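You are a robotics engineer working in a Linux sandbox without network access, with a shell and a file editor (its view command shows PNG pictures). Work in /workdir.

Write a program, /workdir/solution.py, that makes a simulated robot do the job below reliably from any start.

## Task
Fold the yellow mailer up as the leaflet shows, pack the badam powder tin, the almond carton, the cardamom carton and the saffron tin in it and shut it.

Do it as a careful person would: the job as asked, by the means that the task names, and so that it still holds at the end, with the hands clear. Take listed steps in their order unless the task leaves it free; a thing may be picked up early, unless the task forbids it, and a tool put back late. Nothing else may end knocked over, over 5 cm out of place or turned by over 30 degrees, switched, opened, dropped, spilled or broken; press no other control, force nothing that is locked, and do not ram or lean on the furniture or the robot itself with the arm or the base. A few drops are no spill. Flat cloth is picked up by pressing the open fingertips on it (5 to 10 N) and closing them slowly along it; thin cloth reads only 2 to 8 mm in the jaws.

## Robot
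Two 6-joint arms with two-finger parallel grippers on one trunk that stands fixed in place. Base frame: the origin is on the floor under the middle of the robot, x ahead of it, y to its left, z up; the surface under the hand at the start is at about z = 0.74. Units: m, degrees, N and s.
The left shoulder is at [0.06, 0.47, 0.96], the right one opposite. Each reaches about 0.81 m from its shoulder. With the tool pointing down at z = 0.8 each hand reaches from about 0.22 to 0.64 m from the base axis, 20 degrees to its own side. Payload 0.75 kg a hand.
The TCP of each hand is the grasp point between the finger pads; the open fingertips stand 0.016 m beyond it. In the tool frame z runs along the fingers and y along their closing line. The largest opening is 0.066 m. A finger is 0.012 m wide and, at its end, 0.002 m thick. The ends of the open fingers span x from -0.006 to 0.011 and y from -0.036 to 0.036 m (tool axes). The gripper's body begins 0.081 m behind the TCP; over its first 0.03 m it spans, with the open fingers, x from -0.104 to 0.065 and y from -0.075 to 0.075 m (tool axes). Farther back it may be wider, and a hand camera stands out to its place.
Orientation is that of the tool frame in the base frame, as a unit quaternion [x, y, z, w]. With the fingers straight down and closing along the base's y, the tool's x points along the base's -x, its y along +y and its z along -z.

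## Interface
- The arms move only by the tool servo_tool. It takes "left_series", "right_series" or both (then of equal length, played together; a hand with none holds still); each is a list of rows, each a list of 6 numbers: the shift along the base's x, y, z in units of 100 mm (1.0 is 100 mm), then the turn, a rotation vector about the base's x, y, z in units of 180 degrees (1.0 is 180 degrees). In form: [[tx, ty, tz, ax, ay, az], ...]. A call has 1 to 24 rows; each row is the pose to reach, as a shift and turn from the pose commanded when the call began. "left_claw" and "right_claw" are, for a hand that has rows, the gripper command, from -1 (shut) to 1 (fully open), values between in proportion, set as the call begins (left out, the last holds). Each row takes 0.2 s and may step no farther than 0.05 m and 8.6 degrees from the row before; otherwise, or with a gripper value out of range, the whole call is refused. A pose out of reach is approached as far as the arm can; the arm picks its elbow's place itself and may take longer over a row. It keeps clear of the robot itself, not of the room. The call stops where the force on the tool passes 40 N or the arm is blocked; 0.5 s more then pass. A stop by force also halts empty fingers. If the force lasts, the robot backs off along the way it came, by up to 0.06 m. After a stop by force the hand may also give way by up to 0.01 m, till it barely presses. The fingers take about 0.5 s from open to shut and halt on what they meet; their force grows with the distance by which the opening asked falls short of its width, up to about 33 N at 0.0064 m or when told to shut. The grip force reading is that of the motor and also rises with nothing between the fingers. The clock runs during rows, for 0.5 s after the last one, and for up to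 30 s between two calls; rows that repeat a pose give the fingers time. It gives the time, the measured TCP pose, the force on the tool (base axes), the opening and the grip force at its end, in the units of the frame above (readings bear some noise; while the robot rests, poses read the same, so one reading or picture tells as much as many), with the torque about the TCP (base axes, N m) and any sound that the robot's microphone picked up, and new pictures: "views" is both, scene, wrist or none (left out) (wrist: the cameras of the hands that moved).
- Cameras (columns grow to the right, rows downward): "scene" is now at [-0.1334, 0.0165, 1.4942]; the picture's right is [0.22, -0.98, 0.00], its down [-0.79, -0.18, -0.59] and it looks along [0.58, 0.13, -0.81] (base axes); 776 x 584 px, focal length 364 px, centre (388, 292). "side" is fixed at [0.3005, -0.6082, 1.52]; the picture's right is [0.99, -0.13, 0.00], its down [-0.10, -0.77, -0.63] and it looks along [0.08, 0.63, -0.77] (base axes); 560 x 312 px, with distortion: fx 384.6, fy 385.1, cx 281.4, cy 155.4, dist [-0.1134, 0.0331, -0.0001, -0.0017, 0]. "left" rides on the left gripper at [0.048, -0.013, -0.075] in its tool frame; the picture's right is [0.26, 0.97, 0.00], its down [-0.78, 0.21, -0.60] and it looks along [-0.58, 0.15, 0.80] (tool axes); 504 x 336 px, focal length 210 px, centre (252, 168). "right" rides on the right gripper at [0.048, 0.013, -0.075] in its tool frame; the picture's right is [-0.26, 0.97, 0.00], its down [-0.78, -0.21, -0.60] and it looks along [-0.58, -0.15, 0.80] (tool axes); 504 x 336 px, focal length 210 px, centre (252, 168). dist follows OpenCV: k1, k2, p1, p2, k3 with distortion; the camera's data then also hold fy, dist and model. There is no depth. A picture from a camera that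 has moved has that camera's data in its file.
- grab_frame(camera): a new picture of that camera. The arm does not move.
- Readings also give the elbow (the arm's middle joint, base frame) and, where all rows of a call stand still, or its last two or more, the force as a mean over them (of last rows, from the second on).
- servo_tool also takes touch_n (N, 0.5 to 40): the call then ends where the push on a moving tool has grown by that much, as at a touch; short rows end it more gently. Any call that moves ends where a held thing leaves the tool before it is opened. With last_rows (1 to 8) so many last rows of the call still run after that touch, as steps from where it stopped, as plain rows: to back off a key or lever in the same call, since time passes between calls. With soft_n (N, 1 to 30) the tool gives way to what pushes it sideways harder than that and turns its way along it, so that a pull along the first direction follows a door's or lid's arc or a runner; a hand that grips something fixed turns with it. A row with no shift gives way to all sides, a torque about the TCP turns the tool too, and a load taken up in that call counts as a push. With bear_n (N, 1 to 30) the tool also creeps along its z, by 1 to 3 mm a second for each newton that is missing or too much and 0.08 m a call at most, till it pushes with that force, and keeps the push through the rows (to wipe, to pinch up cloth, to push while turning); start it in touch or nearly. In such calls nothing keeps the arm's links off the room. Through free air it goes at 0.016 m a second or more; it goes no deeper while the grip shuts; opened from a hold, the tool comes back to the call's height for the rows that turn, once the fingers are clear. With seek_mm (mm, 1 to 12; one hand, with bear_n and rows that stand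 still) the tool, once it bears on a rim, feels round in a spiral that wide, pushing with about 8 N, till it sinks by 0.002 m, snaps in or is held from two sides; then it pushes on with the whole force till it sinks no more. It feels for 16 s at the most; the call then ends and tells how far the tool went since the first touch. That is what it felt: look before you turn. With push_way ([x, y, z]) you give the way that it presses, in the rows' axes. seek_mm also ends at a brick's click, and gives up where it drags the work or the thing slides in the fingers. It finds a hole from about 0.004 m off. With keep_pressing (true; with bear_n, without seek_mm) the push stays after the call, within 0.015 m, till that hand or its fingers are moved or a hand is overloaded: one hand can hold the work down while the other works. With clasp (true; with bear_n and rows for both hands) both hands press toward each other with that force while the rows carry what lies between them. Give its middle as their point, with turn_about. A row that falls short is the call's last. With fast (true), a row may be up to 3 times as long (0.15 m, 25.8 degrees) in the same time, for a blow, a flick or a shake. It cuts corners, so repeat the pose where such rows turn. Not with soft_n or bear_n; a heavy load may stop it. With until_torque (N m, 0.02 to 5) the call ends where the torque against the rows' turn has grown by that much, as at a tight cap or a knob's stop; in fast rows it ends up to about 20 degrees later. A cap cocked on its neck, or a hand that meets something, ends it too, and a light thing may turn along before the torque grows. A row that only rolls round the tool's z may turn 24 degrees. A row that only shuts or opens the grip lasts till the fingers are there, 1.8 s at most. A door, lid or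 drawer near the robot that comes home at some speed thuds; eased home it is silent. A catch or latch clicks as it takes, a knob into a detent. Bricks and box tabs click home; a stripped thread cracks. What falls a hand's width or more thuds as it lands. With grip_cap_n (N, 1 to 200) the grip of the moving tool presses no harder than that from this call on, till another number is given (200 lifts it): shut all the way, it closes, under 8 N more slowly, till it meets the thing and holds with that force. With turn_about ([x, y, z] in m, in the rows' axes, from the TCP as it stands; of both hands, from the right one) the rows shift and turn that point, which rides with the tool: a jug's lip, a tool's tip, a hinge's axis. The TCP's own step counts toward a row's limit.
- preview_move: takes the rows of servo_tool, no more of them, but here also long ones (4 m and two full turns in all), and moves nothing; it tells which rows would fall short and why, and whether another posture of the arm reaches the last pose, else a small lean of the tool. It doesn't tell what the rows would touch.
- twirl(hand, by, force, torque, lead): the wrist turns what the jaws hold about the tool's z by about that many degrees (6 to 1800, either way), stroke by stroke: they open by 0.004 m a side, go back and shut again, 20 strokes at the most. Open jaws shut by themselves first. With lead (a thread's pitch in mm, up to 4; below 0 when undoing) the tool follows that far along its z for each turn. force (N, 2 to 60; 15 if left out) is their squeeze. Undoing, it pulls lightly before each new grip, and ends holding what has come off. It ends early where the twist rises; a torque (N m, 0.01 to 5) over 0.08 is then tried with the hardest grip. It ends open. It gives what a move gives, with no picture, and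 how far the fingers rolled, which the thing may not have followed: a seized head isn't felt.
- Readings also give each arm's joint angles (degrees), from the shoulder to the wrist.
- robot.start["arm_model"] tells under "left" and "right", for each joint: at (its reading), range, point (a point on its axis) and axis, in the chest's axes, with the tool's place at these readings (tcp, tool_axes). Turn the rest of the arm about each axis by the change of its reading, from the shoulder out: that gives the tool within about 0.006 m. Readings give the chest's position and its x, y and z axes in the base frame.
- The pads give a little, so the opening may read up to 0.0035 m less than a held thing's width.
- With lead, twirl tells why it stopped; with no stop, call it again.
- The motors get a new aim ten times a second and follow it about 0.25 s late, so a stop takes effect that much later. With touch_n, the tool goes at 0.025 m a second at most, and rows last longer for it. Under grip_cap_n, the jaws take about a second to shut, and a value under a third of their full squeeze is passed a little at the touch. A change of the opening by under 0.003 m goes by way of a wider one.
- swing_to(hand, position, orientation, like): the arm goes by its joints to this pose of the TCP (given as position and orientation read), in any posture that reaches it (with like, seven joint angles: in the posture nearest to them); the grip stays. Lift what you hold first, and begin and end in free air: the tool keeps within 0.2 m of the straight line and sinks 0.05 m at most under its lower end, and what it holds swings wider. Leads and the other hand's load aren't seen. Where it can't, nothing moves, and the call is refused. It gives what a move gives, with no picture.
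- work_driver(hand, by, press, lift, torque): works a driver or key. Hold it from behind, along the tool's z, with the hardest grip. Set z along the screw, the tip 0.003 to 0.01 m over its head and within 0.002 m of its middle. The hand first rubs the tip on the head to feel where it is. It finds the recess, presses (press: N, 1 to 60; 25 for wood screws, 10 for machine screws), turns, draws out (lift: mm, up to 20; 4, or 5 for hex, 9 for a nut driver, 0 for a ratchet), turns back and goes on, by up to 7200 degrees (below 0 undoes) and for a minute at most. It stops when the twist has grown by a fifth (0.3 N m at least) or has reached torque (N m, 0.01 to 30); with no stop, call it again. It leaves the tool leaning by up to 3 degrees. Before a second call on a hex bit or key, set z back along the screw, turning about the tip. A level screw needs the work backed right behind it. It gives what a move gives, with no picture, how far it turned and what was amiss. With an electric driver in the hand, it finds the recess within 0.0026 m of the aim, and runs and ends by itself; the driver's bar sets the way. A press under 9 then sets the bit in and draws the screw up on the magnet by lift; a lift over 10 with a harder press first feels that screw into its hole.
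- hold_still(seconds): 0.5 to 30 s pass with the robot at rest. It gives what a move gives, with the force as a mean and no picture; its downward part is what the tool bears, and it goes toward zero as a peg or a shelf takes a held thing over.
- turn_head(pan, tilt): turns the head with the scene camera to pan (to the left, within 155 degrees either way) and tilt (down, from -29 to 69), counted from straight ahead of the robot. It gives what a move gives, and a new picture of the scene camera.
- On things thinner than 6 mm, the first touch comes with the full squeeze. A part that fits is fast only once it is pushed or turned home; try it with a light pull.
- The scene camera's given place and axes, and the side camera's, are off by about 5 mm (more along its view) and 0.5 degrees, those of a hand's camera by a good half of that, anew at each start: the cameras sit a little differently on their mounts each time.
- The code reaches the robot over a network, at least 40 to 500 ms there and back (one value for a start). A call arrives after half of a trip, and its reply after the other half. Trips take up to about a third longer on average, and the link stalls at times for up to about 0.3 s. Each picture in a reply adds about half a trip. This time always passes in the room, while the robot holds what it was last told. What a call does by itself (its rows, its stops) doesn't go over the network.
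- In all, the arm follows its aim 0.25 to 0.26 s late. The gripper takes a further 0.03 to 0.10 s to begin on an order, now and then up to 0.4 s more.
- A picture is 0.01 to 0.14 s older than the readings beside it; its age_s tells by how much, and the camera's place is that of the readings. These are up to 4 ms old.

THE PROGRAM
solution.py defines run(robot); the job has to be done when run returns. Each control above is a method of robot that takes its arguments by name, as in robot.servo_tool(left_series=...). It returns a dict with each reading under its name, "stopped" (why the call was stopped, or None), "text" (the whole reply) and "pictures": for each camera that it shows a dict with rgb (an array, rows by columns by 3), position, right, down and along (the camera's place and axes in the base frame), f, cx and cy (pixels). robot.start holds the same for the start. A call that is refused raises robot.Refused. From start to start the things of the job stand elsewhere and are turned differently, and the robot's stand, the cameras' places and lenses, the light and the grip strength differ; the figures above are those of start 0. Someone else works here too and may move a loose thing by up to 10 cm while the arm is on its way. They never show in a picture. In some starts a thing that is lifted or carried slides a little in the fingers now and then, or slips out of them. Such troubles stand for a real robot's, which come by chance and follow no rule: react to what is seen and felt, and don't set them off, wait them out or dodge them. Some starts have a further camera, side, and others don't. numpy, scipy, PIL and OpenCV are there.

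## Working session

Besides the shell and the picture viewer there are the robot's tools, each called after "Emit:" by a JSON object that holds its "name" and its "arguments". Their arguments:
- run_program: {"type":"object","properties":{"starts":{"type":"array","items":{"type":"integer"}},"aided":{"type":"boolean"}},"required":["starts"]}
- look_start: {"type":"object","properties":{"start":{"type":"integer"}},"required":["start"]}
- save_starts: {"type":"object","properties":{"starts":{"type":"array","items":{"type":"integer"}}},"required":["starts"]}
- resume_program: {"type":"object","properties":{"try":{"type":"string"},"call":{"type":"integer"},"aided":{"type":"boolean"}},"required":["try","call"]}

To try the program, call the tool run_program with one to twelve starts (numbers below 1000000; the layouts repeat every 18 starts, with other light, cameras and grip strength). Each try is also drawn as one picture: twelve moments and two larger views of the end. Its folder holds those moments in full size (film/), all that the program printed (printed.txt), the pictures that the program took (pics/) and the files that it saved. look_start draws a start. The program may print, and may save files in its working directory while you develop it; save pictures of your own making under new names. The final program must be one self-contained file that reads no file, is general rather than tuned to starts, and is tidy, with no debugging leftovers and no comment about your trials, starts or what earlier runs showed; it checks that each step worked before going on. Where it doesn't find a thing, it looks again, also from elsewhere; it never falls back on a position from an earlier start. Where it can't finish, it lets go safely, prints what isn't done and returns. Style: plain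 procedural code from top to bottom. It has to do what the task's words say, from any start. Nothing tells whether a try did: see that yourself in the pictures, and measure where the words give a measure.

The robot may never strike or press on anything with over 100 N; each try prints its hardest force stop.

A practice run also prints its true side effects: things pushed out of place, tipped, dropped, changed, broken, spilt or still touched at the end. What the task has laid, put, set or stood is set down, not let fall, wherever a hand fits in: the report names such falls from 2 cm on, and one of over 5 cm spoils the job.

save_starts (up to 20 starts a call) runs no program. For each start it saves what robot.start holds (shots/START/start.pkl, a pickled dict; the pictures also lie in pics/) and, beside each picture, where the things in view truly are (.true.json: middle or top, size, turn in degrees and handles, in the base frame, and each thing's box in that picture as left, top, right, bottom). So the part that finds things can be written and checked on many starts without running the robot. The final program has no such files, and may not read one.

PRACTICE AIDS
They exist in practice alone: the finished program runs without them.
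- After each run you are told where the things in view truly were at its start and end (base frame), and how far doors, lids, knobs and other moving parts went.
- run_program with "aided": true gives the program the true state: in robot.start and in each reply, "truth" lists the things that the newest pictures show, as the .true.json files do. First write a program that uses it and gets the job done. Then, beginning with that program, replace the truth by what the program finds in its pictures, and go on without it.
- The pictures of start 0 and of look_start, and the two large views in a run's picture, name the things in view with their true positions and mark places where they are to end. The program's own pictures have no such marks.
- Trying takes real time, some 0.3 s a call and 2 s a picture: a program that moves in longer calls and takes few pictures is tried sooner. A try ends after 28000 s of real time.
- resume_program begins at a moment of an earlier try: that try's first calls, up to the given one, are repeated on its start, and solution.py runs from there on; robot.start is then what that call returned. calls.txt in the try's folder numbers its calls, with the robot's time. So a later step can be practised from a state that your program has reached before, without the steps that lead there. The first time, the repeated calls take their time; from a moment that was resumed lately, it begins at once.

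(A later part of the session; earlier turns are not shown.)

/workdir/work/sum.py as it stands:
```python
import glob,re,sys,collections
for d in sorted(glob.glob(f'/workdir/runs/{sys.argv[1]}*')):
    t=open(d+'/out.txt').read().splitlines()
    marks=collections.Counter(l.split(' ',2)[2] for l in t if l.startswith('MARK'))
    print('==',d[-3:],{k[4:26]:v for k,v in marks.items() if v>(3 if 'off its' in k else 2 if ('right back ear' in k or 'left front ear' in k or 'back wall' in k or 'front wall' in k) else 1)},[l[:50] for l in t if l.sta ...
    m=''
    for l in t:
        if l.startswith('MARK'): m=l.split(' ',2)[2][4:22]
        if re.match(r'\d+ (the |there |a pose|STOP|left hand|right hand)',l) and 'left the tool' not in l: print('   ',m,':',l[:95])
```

```bash
cd /workdir && python3 work/sum.py 087 && tail -60 runs/087_start413/out.txt | cut -c1-220
```

```text
== 315 {'mailer is off its plac': 4} ['The mailer is folded, packed and shut.']
== 316 {'mailer is off its plac': 4} ['The mailer is folded, packed and shut.']
== 401 {'mailer is off its plac': 4, 'saffron tin is not in ': 2} ['The mailer is folded, packed and shut.']
== 402 {'mailer is off its plac': 4} ['The mailer is folded, packed and shut.']
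== 404 {'mailer is off its plac': 4, 'saffron tin is not in ': 2} ['The mailer is folded, packed and shut.']
== 407 {'mailer is off its plac': 4, 'almond carton is not i': 2} ['The mailer is folded, packed and shut.']
    almond carton is n : 318 the almond carton is gone  
== 408 {'mailer is off its plac': 4, 'almond carton is not i': 2} ['The mailer is folded, packed and shut.']
== 409 {'mailer is off its plac': 4} ['The mailer is folded, packed and shut.']
== 411 {'mailer is off its plac': 4} ['The mailer is folded, packed and shut.']
== 413 {'front wall does not st': 5} ['Stopped: the front wall does not stay up. Not done']
    front wall does no : 83 left hand out of reach, approached as far as the arm can row 10 (row 10: the arm would meet 
    front wall does no : 83 a pose was out of reach x:418 
    front wall does no : 84 left hand out of reach, approached as far as the arm can row 1 (row 1: the arm would meet th
    front wall does no : 95 left hand out of reach, approached as far as the arm can row 10 (row 10: the arm would meet 
    front wall does no : 95 a pose was out of reach x:415 y:9 
    front wall does no : 96 left hand out of reach, approached as far as the arm can row 1 (row 1: the arm would meet th
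    front wall does no : 107 left hand out of reach, approached as far as the arm can row 10 (row 10: the arm would meet
    front wall does no : 107 a pose was out of reach  
    front wall does no : 108 left hand out of reach, approached as far as the arm can row 1 (row 1: the arm would meet t
    mailer is off its  : 126 left hand out of reach, approached as far as the arm can row 10 (row 10: the arm would meet
    mailer is off its  : 126 a pose was out of reach  
    mailer is off its  : 127 left hand out of reach, approached as far as the arm can row 1 (row 1: the arm would meet t
15 [11, 11] x:321 y:-3 yaw:-8 
MARK 18 the right back ear does not stay up
MARK 18 the mailer is off its place
23 slid y:7 yaw:-2 | l off 5 5 -1 F15 w0.0 | r off -9 0 0 F30 w0.0 
26 LOOK q0.96 e[-0.1  0.1 -0. ] ;  
31 curled rbe:39 | r off 3 -6 2 F8 w48.7 
34 LOOK q0.96 e[ 0.   0.  -0.2] ; rbe:14 
MARK 34 the back wall does not stay up
41 right back ear rbe:41 | r off 1 0 -1 F18 w1.8 
44 swung bw:101 rbe:-8 | r off 0 -1 1 F12 w1.7 
48 LOOK q0.93 e[-0.3  0.4 -0. ] ; bw:47 rbe:4 
MARK 50 the left front ear does not stay up
MARK 50 the mailer is off its place
56 slid x:416 yaw:0 | l off -8 -3 0 F25 w0.0 | r off -9 7 1 F26 w0.0 
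59 LOOK q0.96 e[-0.4  0.5 -0. ] ;  
64 curled lfe:36 | l off 1 7 -1 F6 w49.2 
67 LOOK q0.96 e[-0.4  0.2 -0.1] ; lfe:12 
MARK 67 the front wall does not stay up
74 left front ear bw:42 lfe:42 | l off -2 1 0 F3 w1.9 
75 swung fw:38 lfe:44 | l off 0 1 2 F13 w1.9 
80 LOOK q0.95 e[-0.1  0.2 -0.1] ; fw:17 lfe:22 
MARK 80 the front wall does not stay up
83 left hand out of reach, approached as far as the arm can row 10 (row 10: the arm would meet the robot's body; short by 0.007 m and 0.0 degrees)
83 a pose was out of reach x:418 
84 left hand out of reach, approached as far as the arm can row 1 (row 1: the arm would meet the robot's body; short by 0.012 m and 1.0 degrees)
92 LOOK q0.96 e[-0.4  0.4 -0.2] ; x:413 
MARK 92 the front wall does not stay up
95 left hand out of reach, approached as far as the arm can row 10 (row 10: the arm would meet the robot's body; short by 0.012 m and 0.0 degrees)
95 a pose was out of reach x:415 y:9 
96 left hand out of reach, approached as far as the arm can row 1 (row 1: the arm would meet the robot's body; short by 0.011 m and 1.0 degrees)
104 LOOK q0.95 e[-0.3  0.6 -0. ] ; x:411 
MARK 104 the front wall does not stay up
107 left hand out of reach, approached as far as the arm can row 10 (row 10: the arm would meet the robot's body; short by 0.007 m and 0.0 degrees)
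107 a pose was out of reach  
108 left hand out of reach, approached as far as the arm can row 1 (row 1: the arm would meet the robot's body; short by 0.012 m and 1.0 degrees)
116 LOOK q0.94 e[-1.   0.4  0. ] ; x:409 
MARK 116 the front wall does not stay up
MARK 116 the mailer is off its place
120 slid x:418 y:4 | l off -4 3 -1 F31 w0.0 | r off -8 5 1 F24 w0.0 
123 LOOK q0.96 e[-0.8  0.3 -0. ] ;  
126 left hand out of reach, approached as far as the arm can row 10 (row 10: the arm would meet the robot's body; short by 0.011 m and 0.0 degrees)
126 a pose was out of reach  
127 left hand out of reach, approached as far as the arm can row 1 (row 1: the arm would meet the robot's body; short by 0.012 m and 1.0 degrees)
135 LOOK q0.95 e[-0.5  0.2 -0. ] ; x:415 
Stopped: the front wall does not stay up. Not done: raising the front and back walls, folding the ears in, rolling the side walls in, packing the goods, shutting the lid
144 end  
```

```bash
cd /workdir && ls src work && wc -l src/* && cat src/h_job.py
```

```text
src:
a_arm.py
b_card.py
c_see.py
d_goods.py
dev.py
e_fold.py
g_lid.py
h_job.py

work:
L.py
S.py
a.png
b.png
blank.png
calib.pkl
calibx.pkl
chk.py
cu.py
curl_main.py
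dry.py
drypack.py
e.py
ed.py
errors.npy
film.py
final.py
fit1.py
fit2.py
fit3.py
fit4.py
fit5.py
fit6.py
fit7.py
fit8.py
fit9.py
full.sh
geo.py
inside.py
kin.py
lg.py
lib0.py
lib1.py
lib2.py
looks.py
m.py
mk.sh
mont.py
o.sh
pic.py
plan.py
q.py
sag.pkl
sag.py
sag2.py
sag3.py
sheet.py
sheet0.png
sheet1.png
sl.py
sum.py
sweep.py
t.py
t1.py
t2.py
t3.py
tabs.py
tl.py
v.py
vis0.py
  271 src/a_arm.py
   82 src/b_card.py
  269 src/c_see.py
  262 src/d_goods.py
   77 src/dev.py
  297 src/e_fold.py
  107 src/g_lid.py
  150 src/h_job.py
 1515 total
# The job

def recover():
    """Set down what is carried, let go and draw both hands clear."""
    now['stumbled'] = True
    for hand in SIDE:
        if arm[hand]['loaded']:
            arm[hand]['loaded'], pose = False, arm[hand]['pose']
            with suppress(Failed):
                move({hand: pose + UP * (TABLE + 10 - pose[2])}, step=4)
        for back, up in ((0, 0), (40, 0), (0, 120)):
            pose = drawn_back(arm[hand]['pose'] * (1 - PUSH), back)
            with suppress(Failed):
                move({hand: pose + UP * max(TABLE + up - pose[2], 0)},
                     step=12, grip={hand: min(opening(hand) + 14, 66)} if back == up else None)
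    with suppress(Failed):
        rise(SIDE, 120)


def achieve(complaint, action, observe, done, tries=4):
    """Act and look till the result is there."""
    for attempt in range(tries):
        if done():
            return
        mark(complaint)
        for step in (action, observe):
            try:
                step()
            except Failed as trouble:
                say(str(trouble)[:70])
                recover()
    if not done():
        raise Failed(complaint)


def slide_to(goal):
    """Bring the mailer close to this place if it is well off it or a step has gone wrong."""
    def within(*limits):
        return (abs(np.array([box[key] for key in PLACE]) - goal) < limits).all()

    slide = slide_by_front_wall if box['front wall'] > 72 else slide_blank
    if now.pop('stumbled', False) or not within(16, 14, 5):
        with suppress(Failed):
            achieve('the mailer is off its place', lambda: slide(goal), look, lambda: within(9, 8, 2.5))
        achieve('the mailer does not slide', lambda: slide(goal), look, lambda: within(16, 14, 5))


def fold(place, action, expected, least, tries=4):
    """With the mailer at this place, fold till the first of the expected angles is seen to be at least that."""
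    name = next(iter(expected))
    achieve(f'the {name} does not stay up', lambda: (slide_to(place), action()), lambda: look(expected), lambda: box[name] > least, tries)


def make_room():
    """Put aside the goods that are newly found where the folding needs room."""
    before = dict(places)
    survey()
    for name in GOODS:
        if name not in before or np.hypot(*(places[name] - before[name])[:2]) > 10:
            achieve(f'the {name} is in the way', lambda: put_aside(name), survey, lambda: not in_the_way(name))


def prepare():
    """Find the blank, learn the cameras' and arms' errors from it, and clear the table round it."""
    box.update(zip(PLACE, NEAR))
    if not any(find_mailer(camera, range(-180, 180, 3)) for camera in head_views()):
        raise Failed('the mailer was not found')
    now['head error'] = fit_camera(view_of('scene'), (4, 3), np.repeat([0.2, 2], 3))[0]
    anchor()
    calibrate()
    make_room()


def fold_walls():
    """Lift the back and the front wall by an ear each, then fold them so far over that they spring back upright."""
    back_swing = (10, -10, 5, 32, -12, -90), 30, ((20, 40), (40, 32), (60, 20), (80, 5), (102, -9))
    front_swing = (-30, -20, 4, 0, 25, 90), 8, ((18, 42), (38, 44))
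    fold(NEAR, lambda: curl_ear('right', 'back'), {'right back ear': 12}, 4, 8)
    fold(NEAR, lambda: swing_by_ear('right', 'back', *back_swing), {'back wall': 46, 'right back ear': 6}, 30)
    make_room()
    fold(FAR, lambda: curl_ear('left', 'front'), {'left front ear': 12}, 4, 8)
    fold(FAR, lambda: swing_by_ear('left', 'front', *front_swing), {'front wall': 17, 'left front ear': 21}, 8)
    fold(FAR, fold_front_wall, {'front wall': 86, 'left front ear': -10, 'right front ear': -14}, 74)
    fold(MIDWAY, fold_back_wall, {'back wall': 86, 'right back ear': -2, 'left back ear': -5}, 70)


def fold_ears():
    for hand in ('right', 'left'):
        for end in ('front', 'back'):
            ear = f'{hand} {end} ear'
            fold(FAR, lambda: fold_ear(hand, end), {ear: 81}, 60)
            box[ear] = 82
            locked.add(ear)


def lock_side(hand):
    """Roll a side wall in till both its tabs have clicked and it stands by itself."""
    def roll():
        slide_to(FAR)
        hold_back_wall(OTHER[hand])
        roll_side(hand)
        seat_tabs(hand, clicks)
        let_go(OTHER[hand], 90, 30)
        rise(SIDE, 120)
        look(square)
        if box[hand + ' outer wall'] > 80:
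            press_wall(hand)

    square, clicks = side_angles(hand, 90, 90, 90), now['clicks'] + 2
    achieve(f'the {hand} wall does not lock', roll, look, lambda: now['clicks'] >= clicks and box[hand + ' outer wall'] > 80)
    square.update({hand + ' front ear': 90, hand + ' back ear': 90, 'front wall': 87, 'back wall': 86})
    box.update(square)
    locked.update(square)


def fold_sides():
    for hand in SIDE:
        make_room()
        fold(FAR, lambda: raise_side(hand), side_angles(hand, 43, 9, 2), 25)
        lock_side(hand)


def pack_goods():
    for name in GOODS:
        achieve(f'the {name} is not in the mailer', lambda: (slide_to(FAR), survey(), pack(name)),
                lambda: look_inside(name), lambda: name in packed, 7)
    goods()


def shut_mailer():
    look()
    fold(FAR, crease_flap, {'tuck flap': 67}, 55)
    achieve('the lid is not shut', shut_lid, look_at_lid,
            lambda: 'lid' in locked and box['lid'] > 86 and min(box[name] for name in TUCKED) > 76)


def job(robot):
    steps = [('making room', prepare), ('raising the front and back walls', fold_walls), ('folding the ears in', fold_ears),
             ('rolling the side walls in', fold_sides), ('packing the goods', pack_goods), ('shutting the lid', shut_mailer)]
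    try:
        begin(robot)
        while steps:
            steps[0][1]()
            del steps[0]
        print('The mailer is folded, packed and shut.')
    except Failed as trouble:
        recover()
        print(f'Stopped: {trouble}. Not done:', ', '.join(name for name, step in steps))
```

```bash
cd /workdir && cat src/a_arm.py src/b_card.py
```

```text
"""Fold the yellow mailer, pack the four goods in it and shut it.

Lengths are in mm, angles in degrees and forces in N. Creases spring back, so each one is folded past its
final angle and held there. Every step is checked with the cameras and repeated if it has not worked.
"""
import re
from contextlib import suppress
from itertools import product

import cv2
import numpy as np
from scipy.optimize import least_squares
from scipy.spatial.transform import Rotation

SIDE = {'left': 1, 'right': -1}
OTHER = {'left': 'right', 'right': 'left'}
TABLE = 740.0
UPPER_ARM, FOREARM, HAND = np.array([59.6, 0, 300]), 300.0, 199.8
JOINT_STIFFNESS = np.array([130, 125, 200, 60, 60, 20])
SAG = np.array([[0, 0.0032, 0, 0, 0, 0], [0, 0.00267, 0.00137, 0, 0, 0], [0, 0.184, 0.094, 0.49, 0.27, 0]])
TIP = np.array([2.5, 0, 16])
UP, PUSH = np.eye(7)[[2, 6]]
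DOWN = np.diag([-1.0, 1, -1])
arm = {'left': {}, 'right': {}}
now = {}


class Failed(Exception):
    pass


# Moving the arms

def turn(vector):
    return cv2.Rodrigues(np.radians(np.asarray(vector, float)))[0]


def rx(a):
    return turn([a, 0, 0])


def ry(a):
    return turn([0, a, 0])


def rz(a):
    return turn([0, 0, a])


def turn_vector(R):
    return np.degrees(Rotation.from_matrix(R).as_rotvec())


def wrapped(angle, period=360):
    return (angle + period / 2) % period - period / 2


def forward(hand, q):
    """TCP place and axes at the six joint angles, with each joint's point and axis."""
    s = SIDE[hand]
    shoulder = np.array([60, 470 * s, 960])
    R0 = rz(-s * q[0])
    R1 = R0 @ ry(q[1])
    R2 = R1 @ ry(q[2] - 90)
    R3 = R2 @ rx(-s * q[3])
    R = R3 @ ry(q[4]) @ rx(-s * q[5]) @ ry(90)
    elbow = shoulder + R1 @ UPPER_ARM
    wrist = elbow + FOREARM * R2[:, 0]
    points = np.array([shoulder, shoulder, elbow, wrist, wrist, wrist])
    axes = np.array([[0, 0, -s], R0[:, 1], R0[:, 1], -s * R2[:, 0], R3[:, 1], -s * R[:, 2]])
    return wrist + HAND * R[:, 2], R, points, axes


def inverse(hand, p, R):
    """Joint angles for a TCP pose, or None beyond the arm's reach."""
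    s = SIDE[hand]
    w = p - HAND * R[:, 2] - [60, 470 * s, 960]
    d, upper = np.linalg.norm(w), np.linalg.norm(UPPER_ARM)
    if d > upper + FOREARM - 1:
        return None
    heading = np.degrees(np.arctan2(w[1], w[0]))
    rise = np.degrees(np.arcsin(w[2] / d))
    a = np.degrees(np.arccos((upper ** 2 + d * d - FOREARM ** 2) / (2 * upper * d)))
    b = np.degrees(np.arccos((FOREARM ** 2 + d * d - upper ** 2) / (2 * FOREARM * d)))
    lift = 90 - rise - a - np.degrees(np.arctan2(UPPER_ARM[0], UPPER_ARM[2]))
    rest = (rz(heading) @ ry(b - rise)).T @ R @ ry(-90)
    roll, pitch, spin = Rotation.from_matrix(rest).as_euler('XYX', degrees=True)
    return np.array([-s * heading, lift, 90 + b - rise - lift, -s * roll, pitch, -s * spin])


def sag_and_friction(hand, q, push=0):
    """Degrees by which each joint gives under the arm's weight and a downward push, and by which it sticks."""
    p, R, points, axes = forward(hand, q)
    levers = np.array([points[2] - points[1], points[3] - points[2], R[:, 2]])
    sag = (np.cross(levers, [0, 0, -1]) @ axes.T * SAG).sum(0)
    give = np.degrees(np.cross(axes, p + R @ TIP - points)[:, 2] / 1000 * push / JOINT_STIFFNESS)
    return sag + give, [0.15, 0.36, 0.37, 0.07, 0.19, 0.17] + np.array([0, 0.55, 0.1, 0.45, 0, 0]) * abs(sag)


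def true_tool(hand, q, errors=None):
    """Where the TCP really is at these joint readings."""
    errors = arm[hand]['errors'] if errors is None else errors
    p, R = forward(hand, q + errors[:6])[:2]
    return p + errors[6:9], R


def axes_of(pose):
    """A pose is the fingertips' x, y, z, the lean of the fingers along x and y, the yaw and the downward push."""
    return turn([pose[4], -pose[3], 0]) @ rz(pose[5]) @ DOWN


def joints_for(hand, pose):
    R, errors = axes_of(pose), arm[hand]['errors']
    q = inverse(hand, pose[:3] - R @ TIP - errors[6:9], R)
    if q is None:
        return None
    q = q - errors[:6]
    return q if max(abs(q[3]), abs(q[5])) < 173 and 3 < q[4] < 125 and q[1] < 70 else None


def read_joints(hand):
    reply = now['reply']
    R = Rotation.from_quat(reply[hand + '_orientation']).as_matrix()
    q = np.delete(reply[hand + '_joint angles'], 2)
    fine = inverse(hand, 1000 * np.array(reply[hand + '_position']), R)
    return fine if fine is not None and abs(fine - q).max() < 0.5 else q


def pose_of(tip, R, near_yaw):
    z = R[:, 2]
    lean = z[:2] / max(np.hypot(*z[:2]), 1e-9) * np.degrees(np.arccos(min(-z[2], 1)))
    level = turn([lean[1], -lean[0], 0]).T @ R @ DOWN
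    return np.r_[tip, lean, near_yaw + wrapped(np.degrees(np.arctan2(level[1, 0], level[0, 0])) - near_yaw), 0]


def read_pose(hand):
    p, R = true_tool(hand, read_joints(hand))
    return pose_of(p + R @ TIP, R, arm[hand]['pose'][5])


def opening(hand):
    return 1000 * now['reply'][hand + '_gripper_width']


def holding_command(hand):
    """About what the robot commands to keep an arm where it stopped."""
    q = read_joints(hand)
    arm[hand]['synced'] = False
    return forward(hand, q - sag_and_friction(hand, q)[0])[:2]


def take_over(hand):
    """Carry on from where the arm is."""
    arm[hand].update(pose=read_pose(hand), q=read_joints(hand), sent=holding_command(hand))


def sync(hand):
    """In free air, command an arm to where it is, so that the pose that rows count from is known again."""
    if not arm[hand]['synced']:
        reply, q = now['reply'], read_joints(hand)
        ask('swing_to', hand=hand, position=reply[hand + '_position'], orientation=reply[hand + '_orientation'],
            like=reply[hand + '_joint angles'])
        arm[hand].update(sent=forward(hand, q)[:2], synced=True)


def rows_through(paths, step, swing):
    """Commands that take the hands through their waypoints together, with sag and friction made up for."""
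    rows = {hand: [] for hand in paths}
    for i in range(1, max(map(len, paths.values()))):
        legs = {hand: path[[min(i - 1, len(path) - 1), min(i, len(path) - 1)]] for hand, path in paths.items()}
        n = max(max(np.linalg.norm((b - a)[:3]) / step, np.linalg.norm((b - a)[3:]) / swing) for a, b in legs.values())
        for hand, (a, b) in legs.items():
            for pose in np.linspace(a, b, int(n) + 2)[1:]:
                q = joints_for(hand, pose)
                if q is None:
                    raise Failed(f'the {hand} hand cannot reach {pose.round()}')
                last = rows[hand][-1] if rows[hand] else arm[hand]
                play = np.clip(last['play'] + (q - last['q']) / 0.15, -1, 1)
                sag, friction = sag_and_friction(hand, q, pose[6])
                rows[hand].append(dict(pose=pose, q=q, play=play, sent=forward(hand, q - sag + friction * play)[:2]))
                (p0, R0), (p1, R1) = last['sent'], rows[hand][-1]['sent']
                if np.linalg.norm(p1 - p0) > 49 or np.linalg.norm(turn_vector(R1 @ R0.T)) > 8.4:
                    return rows_through(paths, 0.8 * step, 0.8 * swing)
    return rows


def series(hand, rows):
    p0, R0 = arm[hand]['sent']
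    return [np.r_[(row['sent'][0] - p0) / 100, turn_vector(row['sent'][1] @ R0.T) / 180].tolist() for row in rows]


def move(paths, step=30, swing=6, dwell=0, grip=None, squeeze=200, views=None):
    """Take the hands through their waypoints; grip maps a hand to its opening in mm."""
    rows = rows_through({hand: np.vstack([arm[hand]['pose'], path]) for hand, path in paths.items()}, step, swing)
    rows = {hand: mine + mine[-1:] * dwell for hand, mine in rows.items()}
    done, count = 0, len(next(iter(rows.values())))
    while done < count:
        end = min(done + 24, count)
        call = dict(views=views) if views and end == count else {}
        for hand in rows:
            call[hand + '_series'] = series(hand, rows[hand][done:end])
            if grip and hand in grip:
                call.update({hand + '_claw': float(np.clip(grip[hand] / 33 - 1, -1, 1)), 'grip_cap_n': squeeze})
        reply = ask('servo_tool', **call)
        for hand in rows:
            arm[hand].update(rows[hand][end - 1])
        released = re.search(r'row (\d+).*left the tool', reply['stopped'] or '')
        if released:
            end = done + max(int(released[1]) - 2, 0)
            for hand in SIDE:
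                rows.setdefault(hand, [{key: arm[hand][key] for key in ('pose', 'q', 'play', 'sent')}] * count)
                arm[hand]['sent'] = holding_command(hand)
        elif reply['stopped'] or any('out of reach' in key for key in reply):
            for hand in SIDE if reply['stopped'] else rows:
                take_over(hand)
            raise Failed(reply['stopped'] or 'a pose was out of reach')
        done = end


def ask(control, **arguments):
    try:
        reply = getattr(now['robot'], control)(**arguments)
    except now['robot'].Refused as refusal:
        raise Failed(str(refusal))
    if 'clock' in reply:
        now['reply'] = reply
    now['pictures'].update(reply.get('pictures') or {})
    now['clicks'] += str(reply.get('heard')).count('click')
    return reply


def begin(robot):
    now.update({'robot': robot, 'reply': robot.start, 'clicks': 0, 'pictures': {}, 'gains': {}, 'head error': np.zeros(6)})
    for hand in SIDE:
        arm[hand].update(errors=np.zeros(15), play=np.zeros(6), pose=np.zeros(7), loaded=False)
        take_over(hand)
        sync(hand)


def turned(hand, pose):
    """The hand's present pose, turned toward the yaw of the given one."""
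    return np.r_[arm[hand]['pose'][:5], np.clip(pose[5], -150, 150), 0]


def press(poses, force=10):
    """Hold the card down with shut fingers."""
    move({hand: [turned(hand, pose), drawn_back(pose, 45) + 35 * UP, pose + 10 * UP] for hand, pose in poses.items()},
         grip=dict.fromkeys(poses, 0))
    move({hand: [pose, pose + force * PUSH] for hand, pose in poses.items()}, step=4, swing=2.5)


def rise(hands, height, **options):
    """Stop pushing and lift the hands to at least this height over the table."""
    poses = {hand: arm[hand]['pose'] * (1 - PUSH) for hand in hands}
    move({hand: [pose, pose + UP * max(TABLE + height - pose[2], 0)] for hand, pose in poses.items()}, **options)
    for hand in hands:
        sync(hand)


def drawn_back(pose, distance):
    return pose - np.r_[distance * axes_of(pose)[:, 2], 0, 0, 0, 0]


def let_go(hand, distance=70, width=50):
    pose = arm[hand]['pose'] * (1 - PUSH)
    if arm[hand]['pose'][6]:
        move({hand: pose})
    move({hand: pose}, grip={hand: width})
    move({hand: drawn_back(pose, distance)})


# The mailer's shape

def panel_table():
    """Each panel's parent, a point of its crease, the way it extends from there, and its outline on the flat blank."""
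    def both_halves(half):
        return half + [(u, -v) for u, v in half[::-1]]

    ear = [(70, 104.8), (70, 166.2), (111, 166.2), (124, 142.5), (126.7, 104.8)]
    tabbed = [(-62.8, 178.1), (-60, 238.3), (-47, 238.3), (-46, 241), (-24, 241), (-23, 238.3)]
    panels = {
        'base': (None, (0, 0), (1, 0), both_halves([(-66.5, 108.2), (66.5, 108.2)])),
        'front wall': ('base', (-66.5, 0), (-1, 0), both_halves([(-119, 3), (-123, 8), (-129, 11), (-129, 104.8), (-66.5, 104.8)])),
        'back wall': ('base', (66.5, 0), (1, 0), both_halves([(66.5, 104.8), (129.1, 104.8)])),
        'lid': ('back wall', (129.1, 0), (1, 0), both_halves([(129.1, 96.8), (259.1, 96.8)])),
        'tuck flap': ('lid', (259.1, 0), (1, 0), both_halves([(259.1, 92), (295, 92), (305, 89.2), (312.2, 82), (315, 72)]))}
    for side, s in SIDE.items():
        for name, parent, outline in (
                ('front ear', 'front wall', [(-u, v) for u, v in ear[::-1]]),
                ('back ear', 'back wall', ear),
                ('lid wing', 'lid', [(132, 96.8), (133.3, 105), (141, 117.7), (160, 134.3), (186, 150), (233.5, 150), (252, 96.8)]),
                ('outer wall', 'base', [(-66.5, 108.2), (-66.5, 171.3), (66.5, 171.3), (66.5, 108.2)]),
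                ('wall top', side + ' outer wall', [(-62.8, 171.3), (-62.8, 178.1), (62.8, 178.1), (62.8, 171.3)]),
                ('inner wall', side + ' wall top', tabbed + [(-u, v) for u, v in tabbed[::-1]])):
            panels[f'{side} {name}'] = (parent, (0, s * outline[0][1]), (0, s), [(u, s * v) for u, v in outline[::s]])
    return panels


def rim_of(outline):
    """Points along an outline's longer edges, each on the lower face, on the upper face and a step further along."""
    corners, rim = np.c_[outline, np.zeros(len(outline))], []
    for a, b in zip(corners, np.roll(corners, -1, 0)):
        length = np.linalg.norm(b - a)
        n = int(length / 5) if length > 7.2 else 0
        rim += [a + (i + 0.5) / n * (b - a) + [[0, 0, 0], [0, 0, CARD], (b - a) / length] for i in range(n)]
    return np.array(rim)


CARD = 2.8
PANELS = panel_table()
RIMS = {name: rim_of(panel[3]) for name, panel in PANELS.items()}
CUT_EDGES = {name: rim[(rim[:, 0, :2] - PANELS[name][1]) @ PANELS[name][2] > 1] for name, rim in RIMS.items()
             if name.endswith(('ear', 'wing', 'flap', 'front wall', 'inner wall'))}
FACES = {name: np.array([[(u, v, w) for u, v in panel[3]] for w in (0, CARD)]) for name, panel in PANELS.items()}
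box = dict.fromkeys(['x', 'y', 'yaw', *PANELS], 0.0)
locked = set()


def at(u, v, w, lean_u=0, lean_v=0, yaw=0):
    """A pose given in the mailer's frame: u runs from the base's middle toward the lid, v to the left, w up."""
    R = rz(box['yaw'])
    return np.r_[R @ [u, v, w] + [box['x'], box['y'], TABLE], R[:2, :2] @ [lean_u, lean_v], yaw + box['yaw'], 0]


def on(hand, u, v, w, lean_u=0, lean_v=0, yaw=0):
    """A pose in the mailer's frame as written for the left side, mirrored for the right."""
    s = SIDE[hand]
    return at(u, s * v, w, lean_u, s * lean_v, s * yaw)


def in_box(point):
    return (point[..., :3] - [box['x'], box['y'], TABLE]) @ rz(box['yaw'])


def panel_frames(state):
    """The turn and shift that take each panel from the flat blank to its place, given the mailer's place and folds."""
    frames = {'base': (rz(state.get('yaw', 0)), np.array([state['x'], state['y'], TABLE]) if 'x' in state else np.zeros(3))}
    for name, (parent, crease, outward, outline) in list(PANELS.items())[1:]:
        R, t = frames[parent]
        bent = R @ turn(state.get(name, 0) * np.array([outward[1], -outward[0], 0]))
        frames[name] = bent, t + (R - bent) @ [*crease, CARD / 2]
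    return frames


def placed(points, state):
    frames = panel_frames(state)
    return {name: mine @ frames[name][0].T + frames[name][1] for name, mine in points.items()}


def spot(name, point, angles):
    return placed({name: np.asarray(point)}, angles)[name]
```

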